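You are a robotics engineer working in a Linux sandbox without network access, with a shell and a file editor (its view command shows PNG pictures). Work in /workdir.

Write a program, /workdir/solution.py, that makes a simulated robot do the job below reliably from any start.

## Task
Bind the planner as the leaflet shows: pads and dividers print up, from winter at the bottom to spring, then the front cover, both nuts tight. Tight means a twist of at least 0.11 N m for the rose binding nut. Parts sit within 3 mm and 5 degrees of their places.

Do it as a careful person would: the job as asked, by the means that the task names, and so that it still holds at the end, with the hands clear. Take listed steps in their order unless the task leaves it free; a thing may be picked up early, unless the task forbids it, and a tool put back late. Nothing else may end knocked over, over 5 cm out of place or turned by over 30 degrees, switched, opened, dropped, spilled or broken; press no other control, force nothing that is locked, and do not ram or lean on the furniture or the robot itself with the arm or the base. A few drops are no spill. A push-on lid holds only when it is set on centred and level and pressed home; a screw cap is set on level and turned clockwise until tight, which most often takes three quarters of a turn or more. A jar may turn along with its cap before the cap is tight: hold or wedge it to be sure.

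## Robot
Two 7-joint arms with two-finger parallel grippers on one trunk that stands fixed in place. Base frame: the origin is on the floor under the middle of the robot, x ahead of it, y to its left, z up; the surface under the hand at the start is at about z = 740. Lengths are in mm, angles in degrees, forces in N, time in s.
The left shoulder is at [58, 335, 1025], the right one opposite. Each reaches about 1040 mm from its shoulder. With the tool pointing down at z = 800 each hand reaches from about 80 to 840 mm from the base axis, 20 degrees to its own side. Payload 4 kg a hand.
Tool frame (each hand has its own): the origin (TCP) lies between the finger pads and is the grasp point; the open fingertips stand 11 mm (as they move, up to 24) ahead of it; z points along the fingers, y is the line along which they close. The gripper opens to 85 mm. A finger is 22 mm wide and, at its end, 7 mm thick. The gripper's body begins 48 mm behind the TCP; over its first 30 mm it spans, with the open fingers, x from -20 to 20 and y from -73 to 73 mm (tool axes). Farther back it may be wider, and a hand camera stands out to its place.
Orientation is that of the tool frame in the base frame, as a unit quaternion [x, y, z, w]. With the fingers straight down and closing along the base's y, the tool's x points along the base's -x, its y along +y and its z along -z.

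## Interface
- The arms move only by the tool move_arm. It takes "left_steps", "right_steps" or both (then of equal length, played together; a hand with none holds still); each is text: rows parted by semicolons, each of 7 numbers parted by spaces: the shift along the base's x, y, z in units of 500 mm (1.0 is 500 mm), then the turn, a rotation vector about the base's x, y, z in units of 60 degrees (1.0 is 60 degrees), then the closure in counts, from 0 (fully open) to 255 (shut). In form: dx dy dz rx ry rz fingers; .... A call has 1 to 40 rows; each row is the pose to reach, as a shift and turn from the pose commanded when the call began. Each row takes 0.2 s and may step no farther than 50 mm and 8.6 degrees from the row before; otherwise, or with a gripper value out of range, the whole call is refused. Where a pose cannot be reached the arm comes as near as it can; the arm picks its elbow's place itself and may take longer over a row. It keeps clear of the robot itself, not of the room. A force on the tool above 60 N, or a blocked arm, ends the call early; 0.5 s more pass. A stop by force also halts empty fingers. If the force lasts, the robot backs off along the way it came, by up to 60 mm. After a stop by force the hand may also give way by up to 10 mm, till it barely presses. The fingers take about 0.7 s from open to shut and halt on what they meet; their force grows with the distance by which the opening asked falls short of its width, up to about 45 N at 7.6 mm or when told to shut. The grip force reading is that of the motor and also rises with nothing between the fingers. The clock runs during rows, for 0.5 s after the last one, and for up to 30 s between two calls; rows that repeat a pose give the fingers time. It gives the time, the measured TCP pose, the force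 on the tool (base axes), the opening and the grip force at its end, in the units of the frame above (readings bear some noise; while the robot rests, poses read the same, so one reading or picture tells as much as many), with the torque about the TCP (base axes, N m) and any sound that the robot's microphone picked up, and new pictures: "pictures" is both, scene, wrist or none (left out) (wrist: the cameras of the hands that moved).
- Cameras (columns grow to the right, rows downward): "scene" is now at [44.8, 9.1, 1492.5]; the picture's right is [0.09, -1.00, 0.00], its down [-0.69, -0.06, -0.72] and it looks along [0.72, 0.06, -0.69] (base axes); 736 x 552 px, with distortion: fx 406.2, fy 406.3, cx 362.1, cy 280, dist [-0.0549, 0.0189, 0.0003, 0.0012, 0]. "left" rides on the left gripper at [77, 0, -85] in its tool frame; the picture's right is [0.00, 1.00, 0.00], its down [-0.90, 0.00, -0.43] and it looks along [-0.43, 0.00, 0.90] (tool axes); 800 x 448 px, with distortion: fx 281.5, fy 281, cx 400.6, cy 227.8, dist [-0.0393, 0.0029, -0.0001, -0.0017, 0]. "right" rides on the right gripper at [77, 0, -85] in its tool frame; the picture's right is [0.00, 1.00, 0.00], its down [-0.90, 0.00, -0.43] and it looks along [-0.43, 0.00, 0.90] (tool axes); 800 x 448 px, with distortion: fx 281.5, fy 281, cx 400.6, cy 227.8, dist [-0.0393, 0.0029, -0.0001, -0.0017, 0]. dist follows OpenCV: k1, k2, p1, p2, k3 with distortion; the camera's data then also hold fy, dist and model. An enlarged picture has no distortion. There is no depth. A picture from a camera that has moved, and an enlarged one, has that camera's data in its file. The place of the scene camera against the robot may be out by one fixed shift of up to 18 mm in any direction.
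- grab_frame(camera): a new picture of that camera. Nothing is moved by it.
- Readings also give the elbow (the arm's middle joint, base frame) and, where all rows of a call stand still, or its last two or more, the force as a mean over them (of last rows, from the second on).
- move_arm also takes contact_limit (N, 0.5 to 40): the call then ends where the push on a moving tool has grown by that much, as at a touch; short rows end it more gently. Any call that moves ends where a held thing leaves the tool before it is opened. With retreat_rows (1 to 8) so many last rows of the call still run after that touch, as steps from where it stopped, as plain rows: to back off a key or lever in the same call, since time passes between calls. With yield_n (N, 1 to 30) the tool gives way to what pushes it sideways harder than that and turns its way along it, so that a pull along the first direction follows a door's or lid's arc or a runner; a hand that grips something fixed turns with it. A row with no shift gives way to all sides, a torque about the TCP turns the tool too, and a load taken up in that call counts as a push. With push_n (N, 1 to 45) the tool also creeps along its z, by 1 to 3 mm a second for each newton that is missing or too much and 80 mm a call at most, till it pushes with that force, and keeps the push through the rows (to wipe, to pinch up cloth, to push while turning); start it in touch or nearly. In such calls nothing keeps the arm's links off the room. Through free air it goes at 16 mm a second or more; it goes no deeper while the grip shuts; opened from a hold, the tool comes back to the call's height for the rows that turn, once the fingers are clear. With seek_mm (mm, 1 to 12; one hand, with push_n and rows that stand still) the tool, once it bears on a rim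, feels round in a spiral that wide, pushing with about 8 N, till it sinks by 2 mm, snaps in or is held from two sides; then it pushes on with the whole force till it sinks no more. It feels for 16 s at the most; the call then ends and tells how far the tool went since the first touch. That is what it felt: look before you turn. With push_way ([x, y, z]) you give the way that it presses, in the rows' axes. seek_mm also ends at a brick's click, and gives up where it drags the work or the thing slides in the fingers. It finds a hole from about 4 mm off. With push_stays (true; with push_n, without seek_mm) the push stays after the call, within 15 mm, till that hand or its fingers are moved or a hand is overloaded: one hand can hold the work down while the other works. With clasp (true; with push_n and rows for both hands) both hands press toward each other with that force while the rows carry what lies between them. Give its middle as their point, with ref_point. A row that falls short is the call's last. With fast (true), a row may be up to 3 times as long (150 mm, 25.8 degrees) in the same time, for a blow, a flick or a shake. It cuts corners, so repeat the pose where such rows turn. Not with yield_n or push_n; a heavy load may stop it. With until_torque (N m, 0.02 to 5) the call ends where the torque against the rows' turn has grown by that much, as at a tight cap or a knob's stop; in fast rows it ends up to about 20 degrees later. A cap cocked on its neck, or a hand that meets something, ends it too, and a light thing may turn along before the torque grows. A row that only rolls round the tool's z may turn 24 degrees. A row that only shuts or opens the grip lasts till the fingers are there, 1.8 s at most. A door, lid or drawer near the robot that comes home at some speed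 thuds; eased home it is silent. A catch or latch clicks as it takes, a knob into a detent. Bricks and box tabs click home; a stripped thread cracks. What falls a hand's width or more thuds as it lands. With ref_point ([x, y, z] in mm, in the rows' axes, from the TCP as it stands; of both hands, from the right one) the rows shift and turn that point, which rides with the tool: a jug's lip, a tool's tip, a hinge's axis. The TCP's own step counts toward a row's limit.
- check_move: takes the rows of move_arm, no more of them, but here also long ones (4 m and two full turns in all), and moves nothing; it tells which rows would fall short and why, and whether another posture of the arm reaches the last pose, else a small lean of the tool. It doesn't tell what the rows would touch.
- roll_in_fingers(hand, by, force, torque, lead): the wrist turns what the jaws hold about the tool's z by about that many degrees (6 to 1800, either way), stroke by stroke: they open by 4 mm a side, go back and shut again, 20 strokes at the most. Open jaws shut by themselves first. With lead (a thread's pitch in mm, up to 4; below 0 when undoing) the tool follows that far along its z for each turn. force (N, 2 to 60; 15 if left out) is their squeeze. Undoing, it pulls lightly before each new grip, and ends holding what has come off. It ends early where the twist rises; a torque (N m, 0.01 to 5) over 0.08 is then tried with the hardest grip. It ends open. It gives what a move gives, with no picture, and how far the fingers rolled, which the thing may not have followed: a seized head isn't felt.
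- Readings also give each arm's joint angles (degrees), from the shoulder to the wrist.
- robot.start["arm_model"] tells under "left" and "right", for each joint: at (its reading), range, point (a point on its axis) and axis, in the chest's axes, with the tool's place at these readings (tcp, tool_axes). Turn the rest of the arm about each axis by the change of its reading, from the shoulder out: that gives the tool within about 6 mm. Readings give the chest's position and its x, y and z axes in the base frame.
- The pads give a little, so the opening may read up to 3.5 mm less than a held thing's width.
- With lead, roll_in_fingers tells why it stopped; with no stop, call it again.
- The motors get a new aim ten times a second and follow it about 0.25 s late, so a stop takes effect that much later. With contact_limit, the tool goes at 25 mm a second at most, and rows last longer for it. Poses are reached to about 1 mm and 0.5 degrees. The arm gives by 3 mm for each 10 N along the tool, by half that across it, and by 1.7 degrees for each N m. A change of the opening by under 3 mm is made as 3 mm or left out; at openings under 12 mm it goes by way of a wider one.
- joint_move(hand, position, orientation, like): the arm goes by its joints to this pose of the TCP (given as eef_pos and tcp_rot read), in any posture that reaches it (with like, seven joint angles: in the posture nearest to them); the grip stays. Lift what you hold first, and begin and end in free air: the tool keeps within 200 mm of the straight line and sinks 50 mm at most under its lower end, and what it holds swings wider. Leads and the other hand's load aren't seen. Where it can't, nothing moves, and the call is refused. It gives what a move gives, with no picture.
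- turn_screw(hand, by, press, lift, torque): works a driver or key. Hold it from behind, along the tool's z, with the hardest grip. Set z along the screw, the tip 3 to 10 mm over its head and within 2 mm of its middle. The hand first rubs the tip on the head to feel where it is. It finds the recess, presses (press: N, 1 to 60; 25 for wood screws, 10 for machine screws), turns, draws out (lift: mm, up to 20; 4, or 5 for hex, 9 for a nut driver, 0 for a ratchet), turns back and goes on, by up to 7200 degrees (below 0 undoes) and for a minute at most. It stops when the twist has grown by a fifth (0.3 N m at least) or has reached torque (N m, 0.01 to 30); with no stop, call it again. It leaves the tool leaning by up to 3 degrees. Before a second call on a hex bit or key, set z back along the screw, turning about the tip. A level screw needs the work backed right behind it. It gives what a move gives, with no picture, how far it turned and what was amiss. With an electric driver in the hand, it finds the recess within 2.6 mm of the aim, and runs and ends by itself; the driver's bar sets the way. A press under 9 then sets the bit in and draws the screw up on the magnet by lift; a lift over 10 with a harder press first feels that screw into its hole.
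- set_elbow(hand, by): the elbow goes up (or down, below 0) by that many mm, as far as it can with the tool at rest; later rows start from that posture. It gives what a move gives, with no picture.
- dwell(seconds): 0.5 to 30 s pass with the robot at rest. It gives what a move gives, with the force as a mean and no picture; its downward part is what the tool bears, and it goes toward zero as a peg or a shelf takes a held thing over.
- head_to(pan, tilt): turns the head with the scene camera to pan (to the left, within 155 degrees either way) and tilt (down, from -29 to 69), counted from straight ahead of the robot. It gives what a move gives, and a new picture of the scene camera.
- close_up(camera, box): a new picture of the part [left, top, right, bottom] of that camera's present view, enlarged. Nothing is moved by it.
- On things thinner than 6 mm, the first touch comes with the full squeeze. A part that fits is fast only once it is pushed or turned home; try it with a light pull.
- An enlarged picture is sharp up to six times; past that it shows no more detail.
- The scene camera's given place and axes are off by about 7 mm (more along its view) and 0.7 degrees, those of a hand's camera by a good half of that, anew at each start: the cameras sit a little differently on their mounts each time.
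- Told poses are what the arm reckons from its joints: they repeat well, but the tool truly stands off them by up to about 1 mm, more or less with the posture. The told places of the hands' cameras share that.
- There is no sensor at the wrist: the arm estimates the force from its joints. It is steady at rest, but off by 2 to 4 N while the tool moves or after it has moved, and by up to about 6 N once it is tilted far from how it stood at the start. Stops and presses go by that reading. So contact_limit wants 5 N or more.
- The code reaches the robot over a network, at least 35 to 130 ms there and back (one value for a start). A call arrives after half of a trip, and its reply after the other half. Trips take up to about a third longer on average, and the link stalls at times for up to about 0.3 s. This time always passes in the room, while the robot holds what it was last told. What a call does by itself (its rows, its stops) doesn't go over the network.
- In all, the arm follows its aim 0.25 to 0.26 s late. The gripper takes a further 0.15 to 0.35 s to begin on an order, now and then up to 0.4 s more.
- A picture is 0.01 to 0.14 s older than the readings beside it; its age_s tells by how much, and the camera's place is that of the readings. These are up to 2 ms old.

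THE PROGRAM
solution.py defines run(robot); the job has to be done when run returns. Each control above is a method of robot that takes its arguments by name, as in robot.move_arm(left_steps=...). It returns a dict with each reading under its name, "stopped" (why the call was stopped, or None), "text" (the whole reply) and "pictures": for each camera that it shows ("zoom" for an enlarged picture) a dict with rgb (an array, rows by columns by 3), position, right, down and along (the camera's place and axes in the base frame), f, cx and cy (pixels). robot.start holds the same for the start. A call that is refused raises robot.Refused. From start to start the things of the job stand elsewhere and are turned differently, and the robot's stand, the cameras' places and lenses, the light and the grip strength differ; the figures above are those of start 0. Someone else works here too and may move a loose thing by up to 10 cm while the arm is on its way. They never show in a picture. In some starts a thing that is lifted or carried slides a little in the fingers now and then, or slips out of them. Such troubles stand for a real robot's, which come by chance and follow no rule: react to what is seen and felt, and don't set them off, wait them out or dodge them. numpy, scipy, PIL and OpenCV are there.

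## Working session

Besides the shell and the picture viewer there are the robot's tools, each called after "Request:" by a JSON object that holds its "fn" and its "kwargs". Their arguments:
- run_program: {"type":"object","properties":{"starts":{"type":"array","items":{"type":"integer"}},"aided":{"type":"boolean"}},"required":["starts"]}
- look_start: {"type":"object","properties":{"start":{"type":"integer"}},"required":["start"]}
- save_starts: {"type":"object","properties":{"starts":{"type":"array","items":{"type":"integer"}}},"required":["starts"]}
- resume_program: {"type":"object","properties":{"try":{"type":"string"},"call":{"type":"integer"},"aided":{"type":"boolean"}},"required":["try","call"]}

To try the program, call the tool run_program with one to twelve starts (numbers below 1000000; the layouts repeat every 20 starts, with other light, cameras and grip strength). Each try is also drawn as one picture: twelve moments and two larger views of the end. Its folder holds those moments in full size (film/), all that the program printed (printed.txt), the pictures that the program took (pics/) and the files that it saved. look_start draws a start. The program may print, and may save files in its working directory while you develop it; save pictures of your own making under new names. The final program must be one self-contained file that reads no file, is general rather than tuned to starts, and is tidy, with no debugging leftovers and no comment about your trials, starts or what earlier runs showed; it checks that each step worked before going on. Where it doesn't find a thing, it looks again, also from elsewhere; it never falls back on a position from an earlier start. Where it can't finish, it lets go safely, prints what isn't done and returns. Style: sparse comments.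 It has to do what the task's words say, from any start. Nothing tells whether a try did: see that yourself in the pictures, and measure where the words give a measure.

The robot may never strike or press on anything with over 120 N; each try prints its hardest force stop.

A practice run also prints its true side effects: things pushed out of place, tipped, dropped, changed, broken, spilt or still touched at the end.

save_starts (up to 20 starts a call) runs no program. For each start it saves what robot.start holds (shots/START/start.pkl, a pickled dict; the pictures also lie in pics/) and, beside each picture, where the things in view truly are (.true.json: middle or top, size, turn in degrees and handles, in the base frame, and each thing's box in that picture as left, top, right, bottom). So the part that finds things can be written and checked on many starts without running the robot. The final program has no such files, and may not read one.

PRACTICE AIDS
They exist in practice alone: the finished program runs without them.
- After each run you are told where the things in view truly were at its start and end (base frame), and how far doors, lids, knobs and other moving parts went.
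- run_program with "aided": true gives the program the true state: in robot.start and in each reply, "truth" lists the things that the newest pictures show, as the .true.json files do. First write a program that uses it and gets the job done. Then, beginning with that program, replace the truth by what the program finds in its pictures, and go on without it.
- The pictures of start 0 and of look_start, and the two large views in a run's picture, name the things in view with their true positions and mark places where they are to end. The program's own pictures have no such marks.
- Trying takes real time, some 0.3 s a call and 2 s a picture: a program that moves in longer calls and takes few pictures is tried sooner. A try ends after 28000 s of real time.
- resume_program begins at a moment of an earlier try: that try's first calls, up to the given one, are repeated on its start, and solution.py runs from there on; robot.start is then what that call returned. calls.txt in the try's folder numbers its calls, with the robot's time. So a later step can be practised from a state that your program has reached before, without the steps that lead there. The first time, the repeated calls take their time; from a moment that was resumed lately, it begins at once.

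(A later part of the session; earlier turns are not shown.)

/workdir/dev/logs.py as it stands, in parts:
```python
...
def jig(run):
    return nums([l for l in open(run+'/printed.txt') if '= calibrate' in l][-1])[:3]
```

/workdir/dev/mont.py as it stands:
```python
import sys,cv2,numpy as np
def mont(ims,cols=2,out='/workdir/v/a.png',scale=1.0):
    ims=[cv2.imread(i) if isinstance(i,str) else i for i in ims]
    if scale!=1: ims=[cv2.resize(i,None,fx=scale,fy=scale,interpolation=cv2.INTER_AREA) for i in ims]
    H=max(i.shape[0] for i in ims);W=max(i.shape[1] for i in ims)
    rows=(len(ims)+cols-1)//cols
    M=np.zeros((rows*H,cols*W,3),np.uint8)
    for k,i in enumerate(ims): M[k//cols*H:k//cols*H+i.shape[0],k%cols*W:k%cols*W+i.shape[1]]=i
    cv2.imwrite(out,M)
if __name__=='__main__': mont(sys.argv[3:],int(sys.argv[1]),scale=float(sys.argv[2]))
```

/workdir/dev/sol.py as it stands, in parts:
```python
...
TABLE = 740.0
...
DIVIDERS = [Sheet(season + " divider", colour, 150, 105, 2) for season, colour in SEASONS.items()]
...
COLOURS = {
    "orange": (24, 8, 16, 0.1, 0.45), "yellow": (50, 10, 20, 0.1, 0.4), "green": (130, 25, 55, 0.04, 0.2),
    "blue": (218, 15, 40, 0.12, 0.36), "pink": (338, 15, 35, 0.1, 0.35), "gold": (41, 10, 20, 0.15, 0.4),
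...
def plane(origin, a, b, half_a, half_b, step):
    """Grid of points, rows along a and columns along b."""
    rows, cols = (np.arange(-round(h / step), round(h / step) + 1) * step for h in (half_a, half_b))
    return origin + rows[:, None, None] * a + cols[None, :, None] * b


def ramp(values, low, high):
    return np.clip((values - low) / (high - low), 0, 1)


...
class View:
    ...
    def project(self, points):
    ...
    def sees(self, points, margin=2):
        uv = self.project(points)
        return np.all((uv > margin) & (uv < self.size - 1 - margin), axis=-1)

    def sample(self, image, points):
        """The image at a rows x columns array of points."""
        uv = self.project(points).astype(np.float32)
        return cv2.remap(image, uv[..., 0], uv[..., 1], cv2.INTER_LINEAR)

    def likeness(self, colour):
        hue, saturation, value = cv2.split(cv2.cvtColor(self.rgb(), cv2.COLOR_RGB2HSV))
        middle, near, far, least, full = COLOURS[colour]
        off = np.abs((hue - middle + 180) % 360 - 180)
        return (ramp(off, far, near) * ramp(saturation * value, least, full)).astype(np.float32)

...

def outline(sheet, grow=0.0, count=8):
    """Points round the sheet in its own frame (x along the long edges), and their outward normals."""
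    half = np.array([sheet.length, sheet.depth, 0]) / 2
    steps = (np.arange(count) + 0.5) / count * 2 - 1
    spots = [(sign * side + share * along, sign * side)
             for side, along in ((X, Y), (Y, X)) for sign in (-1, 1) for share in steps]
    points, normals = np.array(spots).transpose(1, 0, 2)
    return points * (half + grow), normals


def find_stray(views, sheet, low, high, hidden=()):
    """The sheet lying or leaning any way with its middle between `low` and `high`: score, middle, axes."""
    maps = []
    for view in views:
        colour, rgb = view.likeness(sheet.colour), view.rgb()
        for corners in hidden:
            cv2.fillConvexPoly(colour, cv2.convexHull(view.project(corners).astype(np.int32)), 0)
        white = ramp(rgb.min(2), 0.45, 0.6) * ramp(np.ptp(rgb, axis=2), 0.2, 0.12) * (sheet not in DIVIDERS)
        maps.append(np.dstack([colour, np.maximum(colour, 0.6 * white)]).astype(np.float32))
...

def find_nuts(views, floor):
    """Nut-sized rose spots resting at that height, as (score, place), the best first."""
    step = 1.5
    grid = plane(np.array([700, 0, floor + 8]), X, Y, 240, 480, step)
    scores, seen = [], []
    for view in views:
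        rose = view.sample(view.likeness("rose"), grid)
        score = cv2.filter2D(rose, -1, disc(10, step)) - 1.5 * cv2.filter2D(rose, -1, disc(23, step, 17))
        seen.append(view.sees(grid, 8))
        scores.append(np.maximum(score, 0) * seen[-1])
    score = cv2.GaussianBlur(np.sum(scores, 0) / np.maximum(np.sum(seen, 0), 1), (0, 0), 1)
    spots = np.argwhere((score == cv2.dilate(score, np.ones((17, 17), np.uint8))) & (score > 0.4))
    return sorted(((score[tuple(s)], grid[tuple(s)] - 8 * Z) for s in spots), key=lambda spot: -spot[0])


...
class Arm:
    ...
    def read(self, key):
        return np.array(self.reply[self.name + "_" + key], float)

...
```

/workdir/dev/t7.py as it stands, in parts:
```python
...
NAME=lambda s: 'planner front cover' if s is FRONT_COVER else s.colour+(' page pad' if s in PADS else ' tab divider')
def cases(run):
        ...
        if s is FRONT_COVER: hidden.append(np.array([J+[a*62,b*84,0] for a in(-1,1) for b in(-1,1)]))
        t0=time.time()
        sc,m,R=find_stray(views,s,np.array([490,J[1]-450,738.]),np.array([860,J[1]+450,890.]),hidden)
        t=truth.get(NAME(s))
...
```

View /workdir/v/a.png

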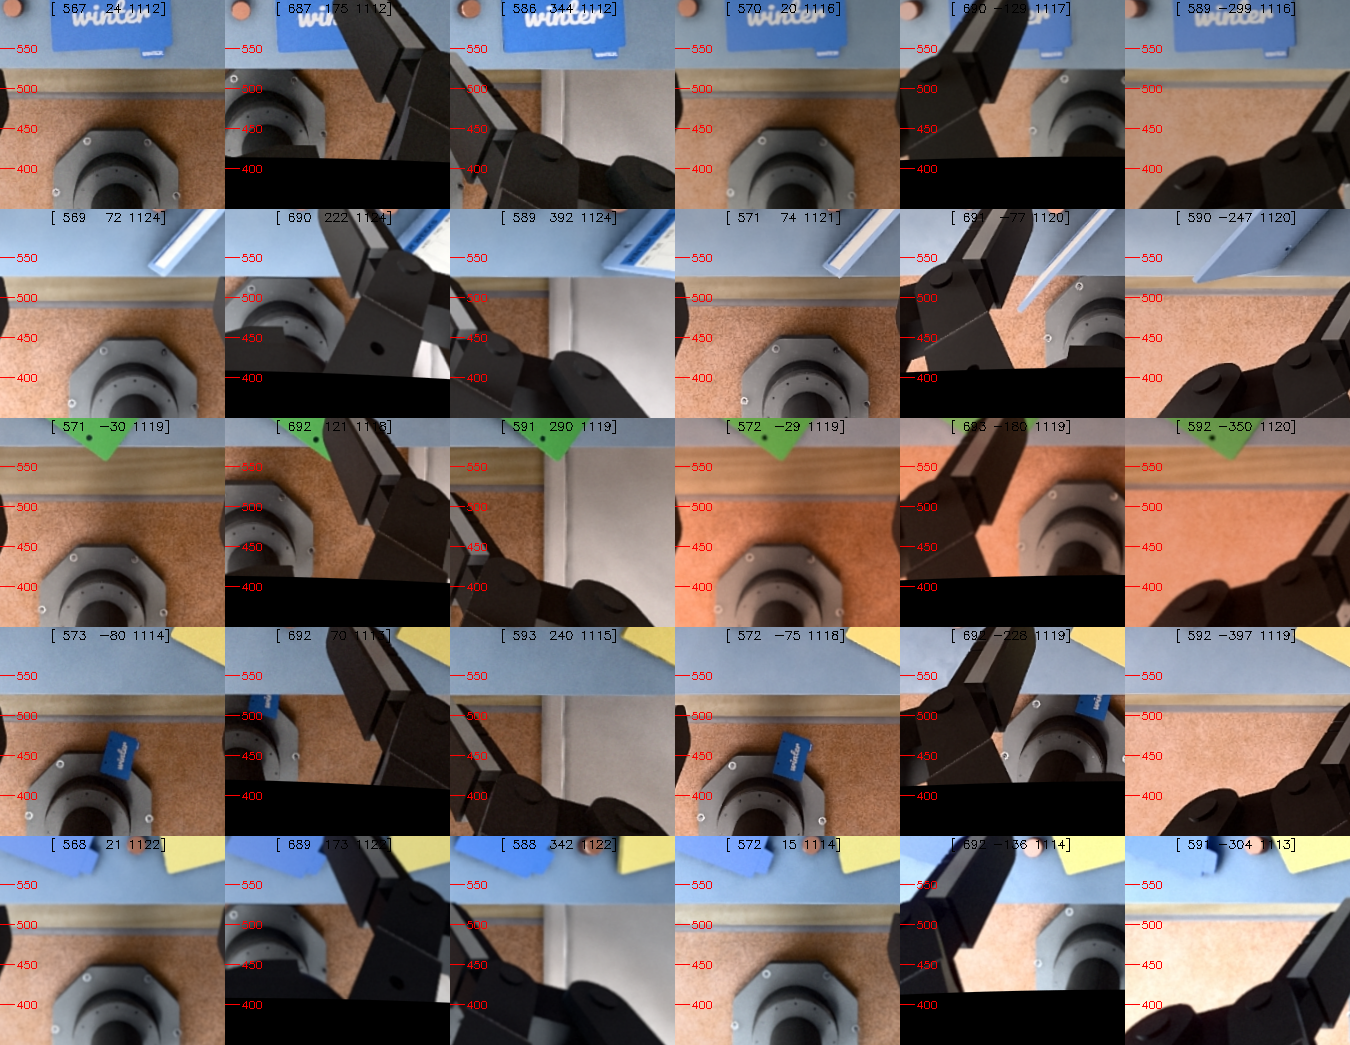

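```bash
cd /workdir/dev; grep -h "= find_edge" ../runs/012_start*/printed.txt ../runs/014_start*/printed.txt | awk '{print $3}' | tr -d '(,' | sort -n | awk '{a[NR]=$1} END {for(i=1;i<=NR;i+=6) printf "%s ", a[i]; print ""}'; grep -n -A12 "Trying" ../runs/012_start5/printed.txt | cut -c1-200 | head -60; python3 mont.py 2 1 ../runs/014_start18/film/11* ../runs/012_start5/film/11*
```

```text
0.00 0.03 0.27 0.37 0.51 0.60 0.62 0.66 0.69 0.71 0.74 0.77 0.82 0.85 0.87 0.91 0.94 0.95 
348:Trying again: the left hand did not arrive (stopped in row 6 (left hand): the held thing left the tool; the commanded pose is now the measured one)
349-## clear_hands ()
350-237 t=415.1 join r p[ 589.9 -279.9 1009.7] q[ -1  33 -11  69   6  79 -10] F[0.3 0.7 0.8] T[0.14 0.41 0.11] w85.0 g0 
351-238 t=418.7 join l p[ 590.4  280.1 1010.8] q[ -1  33 -11  69   6  79 -10] F[ 1.2 -1.2 -0.9] T[0.05 0.23 0.3 ] w0.0 g20 
352-## bind (front cover)
353-239 t=420.7 move l p[732.3 271.1 910.8] q[ 3 60 -8 34  7 87 -7] F[ 1.5 -0.5 -0.1] T[0.05 0.14 0.42] w85.0 g0 
354-240 pic grab_frame left
355-   = find_edge (0.00, [721.54 267.83 861.  ], 4.50)
356-## refind_rack (-)
357-241 t=422.8 move l p[683.1 275.5 960.9] q[ 2 49 -9 48  7 84 -8] F[ 0.7 -2.1 -1. ] T[0.39 0.15 0.23] w85.0 g0 
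358-242 t=424.5 join l p[ 590.8  279.1 1010.5] q[  0  33 -10  69   6  79  -9] F[1.6 0.1 0.9] T[-0.07  0.34  0.14] w85.0 g0 
359-243 t=427.1 move l p[ 601.4  152.4 1008.3] q[ 20  21  -5  94  20  40 -37] F[1.  0.6 0.5] T[-0.22  0.14  0.29] w85.0 g0 
360-244 pic grab_frame left
--
421:Trying again: the front cover was not found in its rack
422-## clear_hands ()
423-291 t=482.0 join r p[ 590.2 -280.2 1010. ] q[ -1  33 -11  69   6  79 -10] F[0.2 1.4 0.7] T[-0.07  0.27 -0.01] w85.0 g0 
424-292 t=483.0 move l p[660.9  62.  960. ] q[ 22  55  -6  35   5  90 -52] F[ 0.9  1.3 -0.9] T[-0.34  0.    0.13] w84.7 g0 
425-293 t=485.9 join l p[ 589.9  280.6 1010.5] q[ -1  33 -12  69   6  79 -10] F[ 1.1 -1.   0.8] T[0.1  0.03 0.21] w85.0 g0 
426-## bind (front cover)
427-294 t=488.3 move l p[661.   61.  911.3] q[ 23  56  -4  41   3  83 -51] F[ 1.1  2.1 -0.9] T[-0.56  0.19  0.36] w85.0 g0 
428-295 pic grab_frame left
429-   = find_edge (0.45, [673.67  61.39 861.  ], 28.50)
430-296 t=489.7 move l p[673.5  61.7 911.5] q[ 22  58  -3  38   3  84 -53] F[ 0.3 -0.3 -0.4] T[-0.15  0.2   0.37] w85.0 g0 
431-297 pic grab_frame left
432-   = find_edge (0.37, [677.86  63.1  861.  ], 28.50)
433-298 t=491.3 move l p[677.8  63.5 912.7] q[ 22  59  -3  34   3  87 -53] F[-1.2 -1.   0.6] T[-0.17 -0.14  0.49] w25.9 g0 
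--
439:Trying again: the fingers did not close on the front cover
440-## clear_hands ()
441-303 t=497.6 join r p[ 590.1 -280.  1010.1] q[ -1  33 -11  69   6  79 -10] F[0.5 1.2 1.4] T[-0.07  0.21  0.1 ] w85.0 g0 
442-304 t=498.9 move l p[678.2  63.1 960.9] q[ 23  58  -3  27   2  94 -52] F[-0.1  0.4  1.6] T[-0.15  0.01  0.26] w25.9 g0 
443-305 t=501.8 join l p[ 590.1  279.9 1010. ] q[ -1  33 -11  69   6  78 -10] F[ 0.6 -1.2 -1.1] T[0.26 0.2  0.35] w25.9 g0 
444-## bind (front cover)
445-306 t=504.2 move l p[677.5  63.5 911.6] q[ 22  59  -3  34   2  87 -52] F[ 0.4  0.  -0.6] T[-0.36  0.1   0.31] w85.0 g0 
446-307 pic grab_frame left
447-   = find_edge (0.33, [680.51  64.51 861.  ], 28.00)
448-## refind_rack (-)
449-308 t=505.6 move l p[677.8  63.6 960.3] q[ 22  60  -3  25   2  96 -52] F[-0.5  1.7  2. ] T[-0.36  0.01  0.34] w85.0 g0 
450-309 t=508.5 join l p[ 590.   280.2 1010.4] q[ -1  33 -11  69   6  79 -10] F[ 0.4 -0.4  1.2] T[-0.15  0.    0.41] w85.0 g0 
451-310 t=511.5 move l p[ 602.   -57.3 1008.3] q[ 43  37  -3  68  25  57 -55] F[1.5 0.6 0. ] T[-0.12  0.25  0.36] w85.0 g0 
--
467:Trying again: the fingers did not close on the front cover
468-## clear_hands ()
469-323 t=525.3 join r p[ 590.1 -279.9 1010.1] q[ -1  33 -11  69   6  79 -10] F[-0.4  1.1  1.6] T[-0.12  0.22  0.18] w85.0 g0 
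470-324 t=526.5 move l p[680.   66.2 959.6] q[ 22  59  -4  26   4  95 -52] F[-0.6 -1.6 -1.1] T[0.03 0.   0.48] w25.9 g0 
471-325 t=529.4 join l p[ 590.1  280.3 1009.7] q[ -1  33 -11  69   6  79 -10] F[ 3.5  0.  -0.7] T[-0.07  0.5   0.23] w25.9 g0 
472-## bind (front cover)
473-326 t=531.8 move l p[679.7  65.8 912. ] q[ 22  59  -3  34   2  87 -52] F[-0.6 -0.4  0.7] T[-0.07  0.04  0.32] w85.0 g0 
474-327 pic grab_frame left
475-   = find_edge (0.35, [681.37  65.   861.  ], 28.00)
476-328 t=533.9 move l p[681.8  65.4 911.9] q[ 22  59  -3  34   2  87 -52] F[-0.6 -0.5 -0.5] T[-0.1   0.07  0.35] w25.9 g0 
477-329 t=536.5 move l p[681.7  64.2 864. ] q[ 22  61  -2  40   2  79 -52] F[0.3 0.2 1.4] T[0.   0.17 0.5 ] w25.9 g0 
478-330 pic grab_frame left
479-   = find_edge (0.24, [681.81  65.23 861.  ], 27.50)
--
482:Trying again: the fingers did not close on the front cover
483-## clear_hands ()
484-333 t=540.3 join r p[ 590.1 -280.  1010.1] q[ -1  33 -11  69   6  79 -10] F[-0.5  0.9  1.7] T[-0.11  0.24  0.09] w85.0 g0 
485-334 t=541.7 move l p[635.5  84.9 960.4] q[ 22  48  -3  49   2  83 -52] F[-0.8 -1.4  0.3] T[ 0.21 -0.22  0.27] w25.9 g0 
```

View /workdir/v/a.png

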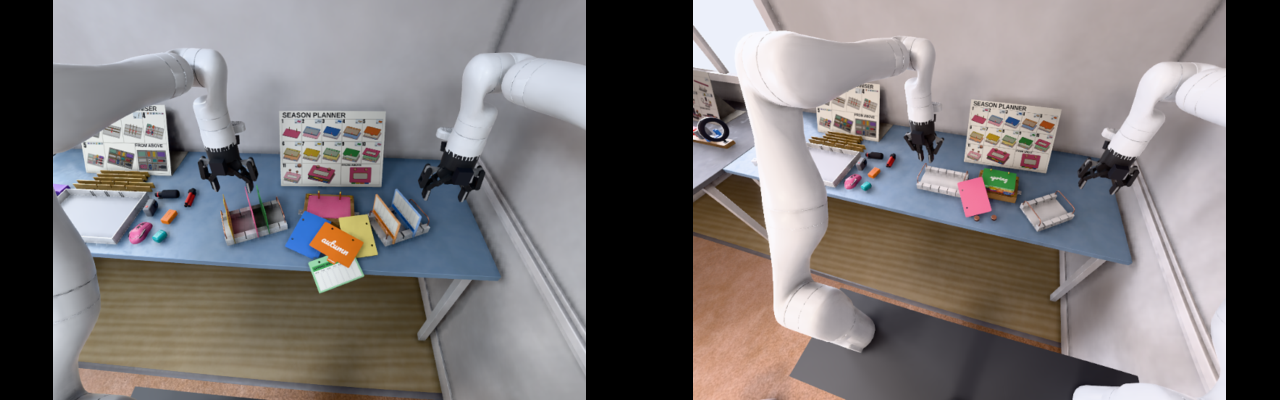

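```bash
cd /workdir/dev; cp sol.py sol_v2.py; python3 - <<'E'
import re
s=open('sol.py').read()
a=s.index('def outline(sheet'); b=s.index('def find_nuts(')
new='''def find_table_edge(views, jig):
    """The x at which the table ends in front of the jig."""
    grid = plane(np.r_[jig[0] - 240, jig[1], TABLE], X, Y, 110, 160, 1)
    steps = [np.median(np.gradient(view.sample(view.rgb(), grid), axis=0), 1) for view in views]
    return grid[np.argmax(np.median(np.linalg.norm(steps, axis=2), 0)), 0, 0]


def find_stray(views, sheet, low, high, hidden=()):
    """The sheet lying or leaning any way with its middle between `low` and `high`: score, middle, axes."""
    maps = []
    for view in views:
        colour, rgb = view.likeness(sheet.colour), view.rgb()
        for corners in hidden:
            cv2.fillConvexPoly(colour, cv2.convexHull(view.project(corners).astype(np.int32)), 0)
        white = ramp(rgb.min(2), 0.3, 0.5) * ramp(np.ptp(rgb, axis=2), 0.2, 0.12) * (sheet not in DIVIDERS)
        maps.append(np.dstack([colour, np.maximum(colour, 0.8 * white)]).astype(np.float32))
    body = plane(np.zeros(3), X, Y, 48, 24, 24).reshape(-1, 3)

    def rate(middles, turns, blurred, width):
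        inner, outer, axes = outline(sheet, -width)[0], outline(sheet, 1.3 * width)[0], turns.as_matrix()
        points = middles[:, None] + np.r_[inner, outer, body] @ axes.transpose(0, 2, 1)
        seen = total = 0
        for view, image in zip(views, blurred):
            sight = middles - view.at
            weight = np.abs(np.sum(sight * axes[..., 2], 1)) / np.sum(sight ** 2, 1) * view.sees(middles, 30) + 1e-5
            seen, total = seen + weight[:, None, None] * view.sample(image, points), total + weight[:, None, None]
        rim, beyond, face = np.split(seen / total, [len(inner), 2 * len(inner)], 1)
        sunk = np.maximum(TABLE - 3 - points[..., 2], 0)[:, :len(inner)].mean(1)
        outside = np.any((middles < low) | (middles > high), 1)
        return (rim[..., 0].mean(1) - beyond[..., 0].mean(1) + 0.3) * face[..., 1].mean(1) - sunk / 50 - outside

    rng = np.random.default_rng(0)
    shares = rng.random((30000, 6))
    angles = np.column_stack([180 * shares[:, 3], 90 * shares[:, 4] ** 2, 90 * (shares[:, 5] > 0.7)])
    angles[::2, 1] *= -1
    turns = Rotation.from_euler("ZXZ", angles, degrees=True)
    middles = low + (high - low) * shares[:, :3] ** (1, 1, 5)
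    middles[:, 2] += np.abs(turns.as_matrix()[:, 2, :2]) @ (sheet.length / 2, sheet.depth / 2)
    for keep, width, rounds in ((500, 12, 30), (150, 6, 50), (40, 3, 100), (10, 2, 150)):
        blurred = [cv2.GaussianBlur(image, (0, 0), width / 3) for image in maps]
        scores = rate(middles, turns, blurred, width)
        best = np.argsort(-scores)[:keep]
        middles, turns, scores = middles[best], turns[best], scores[best]
        for _ in range(rounds):
            steps = rng.normal(0, width, (keep, 6)) * rng.uniform(0.1, 1.2, (keep, 1))
            trials = middles + steps[:, :3], Rotation.from_rotvec(steps[:, 3:], degrees=True) * turns
            marks = rate(*trials, blurred, width)
            better = (marks > scores)[:, None]
            middles, scores = np.where(better, trials[0], middles), np.maximum(marks, scores)
            turns = Rotation.from_quat(np.where(better, trials[1].as_quat(), turns.as_quat()))
    best = np.argmax(scores)
    return scores[best], middles[best], turns[best].as_matrix()


'''
old_outline=s[a:s.index('def find_stray(')]
s=s[:a]+new+s[b:]
k=s.index('def ramp(')
s=s[:k]+old_outline+s[k:]
open('sol.py','w').write(s)
E
sed -i 's/np.array(\[860,J\[1\]+450,890.\])/np.array([860,J[1]+450,880.])/; s/^        t0=time.time()/        print("edge",find_table_edge(views,J),end=" "); t0=time.time()/' t7.py
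python3 t7.py ../runs/013_start12 ../runs/014_start9 ../runs/014_start11 ../runs/014_start16 ../runs/014_start18
```

```text
edge 524.51 start12 winter divider  0.64 [601.6  22.5 744. ] err [6.6 0.5 3. ] tilt 1/0 yaw 93/93 2.3s
edge 525.5 _start9 winter pad      0.42 [593.7 -24.2 795.6] err [0.7 1.8 2.6] tilt 89/90 yaw 139/138 2.5s
edge 525.5 _start9 summer divider  0.73 [667.9 322.8 864.9] err [-6.1  3.8 -3.1] tilt 68/174 yaw 23/178 2.4s
edge 524.5 _start9 spring pad      0.75 [582.2  56.9 752.4] err [ 0.2 -0.1  2.4] tilt 7/6 yaw 141/141 2.3s
edge 575.59 start11 summer pad      0.31 [ 708.3 -164.1  774.2] err [ 0.3 -1.1 -0.8] tilt 38/141 yaw 173/174 2.4s
edge 575.59 start11 spring divider  1.01 [642.3   5.9 748. ] err [-5.7  4.9  1. ] tilt 4/175 yaw 54/54 2.3s
edge 574.59 start11 winter pad      0.74 [630.4 -39.2 751.3] err [-0.6 -0.2  1.3] tilt 6/5 yaw 119/119 2.3s
edge 574.59 start11 autumn divider  0.67 [588.7 -30.  749.6] err [ 3.7 -4.   0.6] tilt 6/5 yaw 54/54 2.4s
edge 526.18 start16 summer pad      0.90 [ 640.5 -234.6  741.6] err [ 0.5 -1.6 -0.4] tilt 1/180 yaw 152/152 2.3s
edge 526.18 start16 winter divider  0.21 [597.2 346.1 815.2] err [376.2 461.1 773.2] tilt 49/31 yaw 99/163 2.3s
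edge 526.18 start16 spring pad      0.84 [552.9  51.6 742.7] err [ 0.9 -0.4  0.7] tilt 1/0 yaw 20/20 2.2s
edge 524.18 start16 autumn divider  0.84 [562.8 -60.  747.1] err [ 5.8 -5.  -0.9] tilt 5/5 yaw 47/48 2.1s
edge 525.04 start18 summer pad      1.04 [646.  -83.  765.1] err [-0.  -0.   0.1] tilt 18/162 yaw 14/14 2.2s
edge 525.04 start18 winter divider  0.77 [642.4  84.9 766.5] err [2.4 6.9 2.5] tilt 15/164 yaw 157/158 2.2s
edge 527.04 start18 spring pad      0.67 [528.6 -11.5 744. ] err [-0.4  0.5  1. ] tilt 11/13 yaw 114/114 2.3s
edge 528.04 start18 autumn divider  0.93 [606.1 -12.4 763.1] err [ 6.1 -4.4  0.1] tilt 13/13 yaw 62/62 2.5s
```

```bash
cd /workdir/dev; cat > t8.py <<'E'
import sys,cv2
from t7 import *
rows=[]
for run,name in (('../runs/014_start11','summer pad'),('../runs/014_start9','summer divider'),('../runs/014_start9','winter pad')):
    for s,views,truth in cases(run):
        if s.name!=name: continue
        m=np.array(truth[NAME(s)][1])
        a=[];b=[]
        for v in views:
            c=np.clip(v.project(m).astype(int),110,[690,338]); sl=np.s_[c[1]-110:c[1]+110,c[0]-110:c[0]+110]
            a.append((np.clip(v.rgb(),0,1)*255).astype(np.uint8)[sl]); b.append(np.dstack([(v.likeness(s.colour)*255).astype(np.uint8)[sl]]*3))
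        rows+=[np.hstack(a),np.hstack(b)]
Image.fromarray(np.vstack(rows)).save('/workdir/v/a.png')
E
python3 t8.py
```

```text
(no output)
```

View /workdir/v/a.png

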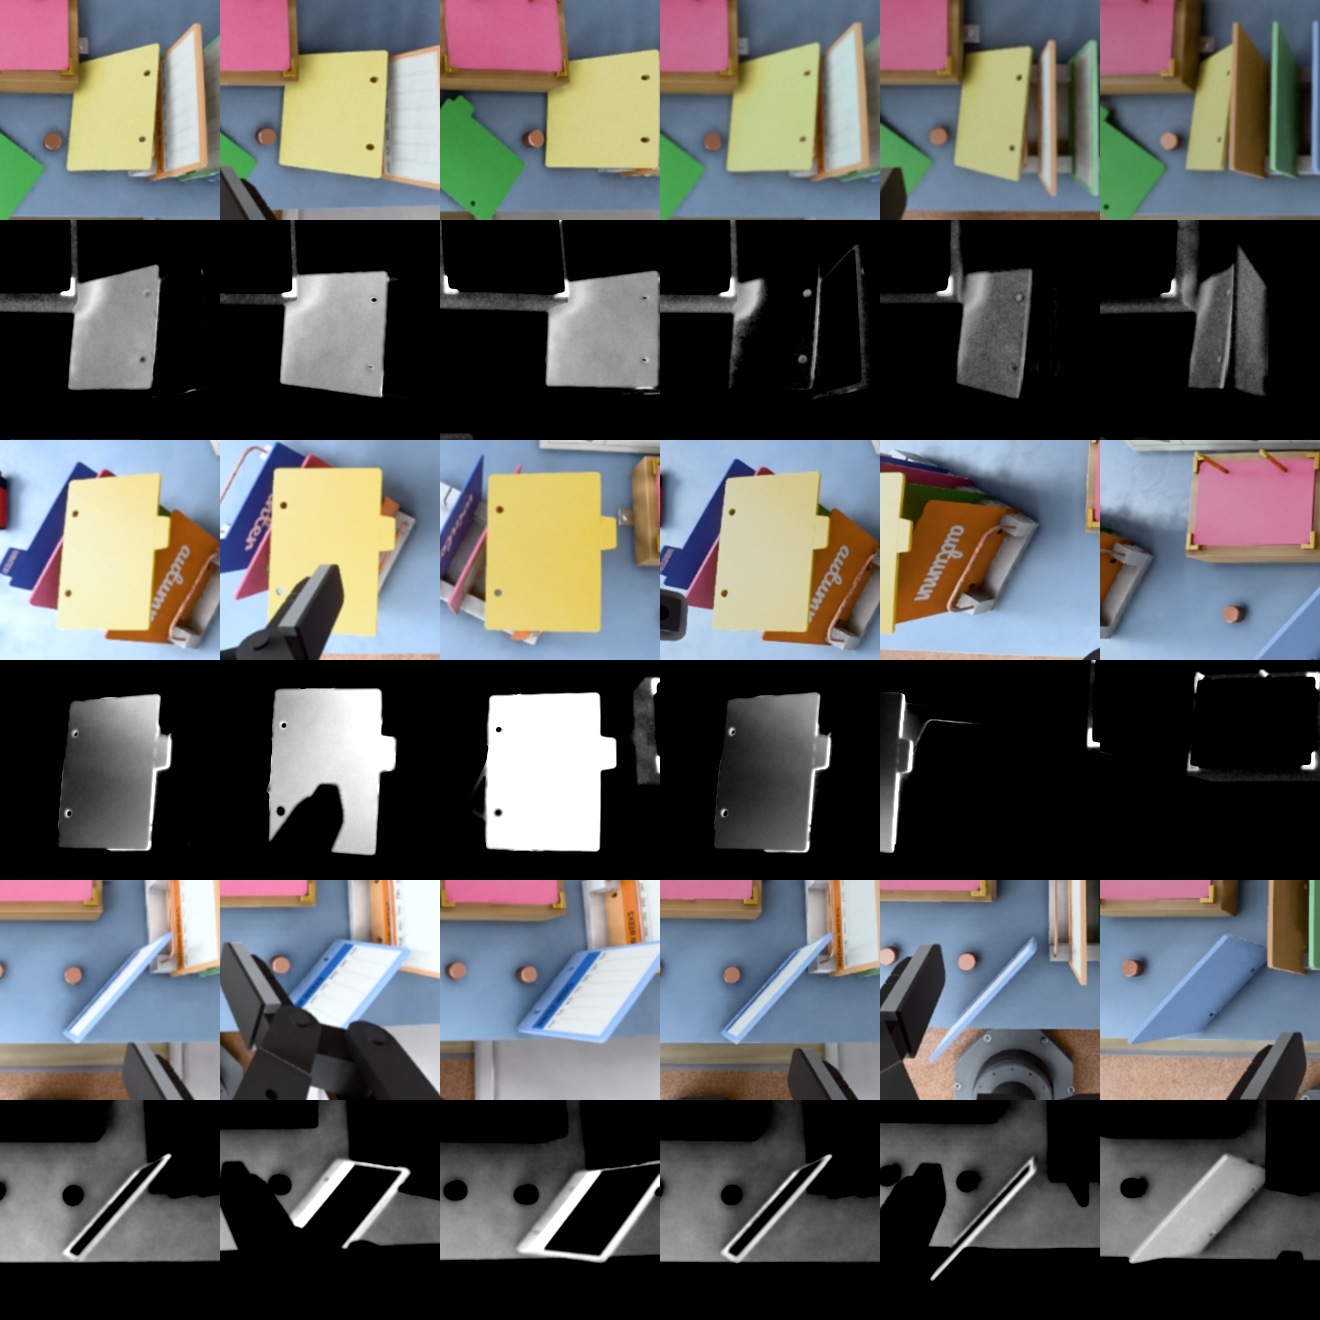

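```bash
cd /workdir/dev; python3 - <<'E'
s=open('sol.py').read()
s=s.replace('"yellow": (50, 10, 20, 0.1, 0.4)','"yellow": (56, 16, 26, 0.1, 0.4)')
a=s.index('    maps = []\n    for view in views:\n        colour, rgb'); b=s.index('    rng = np.random.default_rng(0)')
s=s[:a]+'''    maps = []
    for view in views:
        colour, rgb = view.likeness(sheet.colour) ** (1 if sheet.colour == "blue" else 0.5), view.rgb()
        for corners in hidden:
            cv2.fillConvexPoly(colour, cv2.convexHull(view.project(corners).astype(np.int32)), 0)
        white = ramp(rgb.min(2), 0.3, 0.5) * ramp(np.ptp(rgb, axis=2), 0.2, 0.12) * (sheet not in DIVIDERS)
        maps.append(np.dstack([colour, np.maximum(colour, 0.8 * white), rgb[..., ::2]]).astype(np.float32))
    body = plane(np.zeros(3), X, Y, 48, 24, 24).reshape(-1, 3)

    def rate(middles, turns, blurred, width):
        inner, outer, axes = outline(sheet, -width)[0], outline(sheet, 1.3 * width)[0], turns.as_matrix()
        points = middles[:, None] + np.r_[inner, outer, body] @ axes.transpose(0, 2, 1)
        marks, weights = [], []
        for view, image in zip(views, blurred):
            rim, beyond, face = np.split(view.sample(image, points), [len(inner), 2 * len(inner)], 1)
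            step = ramp(np.abs(rim - beyond)[..., 2:].sum(2), 0.03, 0.25)
            marks.append(np.mean(rim[..., 0] * (0.5 + step) - beyond[..., 0], 1) * face[..., 1].mean(1))
            sight = middles - view.at
            facing = np.abs(np.sum(sight * axes[..., 2], 1)) / np.linalg.norm(sight, axis=1)
            weights.append(np.minimum(facing, 0.4) * view.sees(middles, 30))
        sunk = np.maximum(TABLE - 3 - points[..., 2], 0)[:, :len(inner)].mean(1)
        outside = np.any((middles < low) | (middles > high), 1)
        return np.sum(np.multiply(marks, weights), 0) / (np.sum(weights, 0) + 0.4) - sunk / 50 - outside

'''+s[b:]
open('sol.py','w').write(s)
E
python3 t7.py ../runs/013_start12 ../runs/014_start9 ../runs/014_start11 ../runs/014_start16 ../runs/014_start18
```

```text
edge 524.51 start12 winter divider  0.58 [601.3  22.6 743.8] err [6.3 0.6 2.8] tilt 1/0 yaw 93/93 2.9s
edge 525.5 _start9 winter pad      0.24 [593.9 -25.4 795.4] err [0.9 0.6 2.4] tilt 89/90 yaw 139/138 2.9s
edge 525.5 _start9 summer divider  0.57 [674.7 326.3 865.2] err [ 0.7  7.3 -2.8] tilt 6/174 yaw 178/178 2.9s
edge 524.5 _start9 spring pad      0.70 [582.3  57.1 752.8] err [0.3 0.1 2.8] tilt 7/6 yaw 141/141 2.7s
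edge 575.59 start11 summer pad      0.52 [ 708.  -163.   775.8] err [ 0.  -0.   0.8] tilt 38/141 yaw 174/174 2.9s
edge 575.59 start11 spring divider  0.72 [641.9   5.8 747.8] err [-6.1  4.8  0.8] tilt 5/175 yaw 54/54 2.7s
edge 574.59 start11 winter pad      0.68 [630.5 -39.3 751.1] err [-0.5 -0.3  1.1] tilt 5/5 yaw 119/119 2.8s
edge 574.59 start11 autumn divider  0.64 [589.  -30.1 749.8] err [ 4.  -4.1  0.8] tilt 6/5 yaw 54/54 3.0s
edge 526.18 start16 summer pad      0.98 [ 640.4 -234.4  742.6] err [ 0.4 -1.4  0.6] tilt 0/180 yaw 152/152 2.9s
edge 526.18 start16 winter divider  0.06 [590.1 269.9 814.4] err [369.1 384.9 772.4] tilt 85/31 yaw 141/163 2.9s
edge 526.18 start16 spring pad      0.75 [553.2  51.2 743. ] err [ 1.2 -0.8  1. ] tilt 1/0 yaw 20/20 2.8s
edge 524.18 start16 autumn divider  0.76 [562.6 -60.  746.8] err [ 5.6 -5.  -1.2] tilt 5/5 yaw 47/48 2.7s
edge 525.04 start18 summer pad      1.02 [645.5 -82.8 765.5] err [-0.5  0.2  0.5] tilt 18/162 yaw 15/14 2.8s
edge 525.04 start18 winter divider  0.61 [642.6  84.6 765.4] err [2.6 6.6 1.4] tilt 16/164 yaw 157/158 2.8s
edge 527.04 start18 spring pad      0.62 [528.7 -11.  744.4] err [-0.3  1.   1.4] tilt 11/13 yaw 114/114 2.7s
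edge 528.04 start18 autumn divider  0.85 [606.2 -12.3 763.7] err [ 6.2 -4.3  0.7] tilt 13/13 yaw 62/62 2.8s
```

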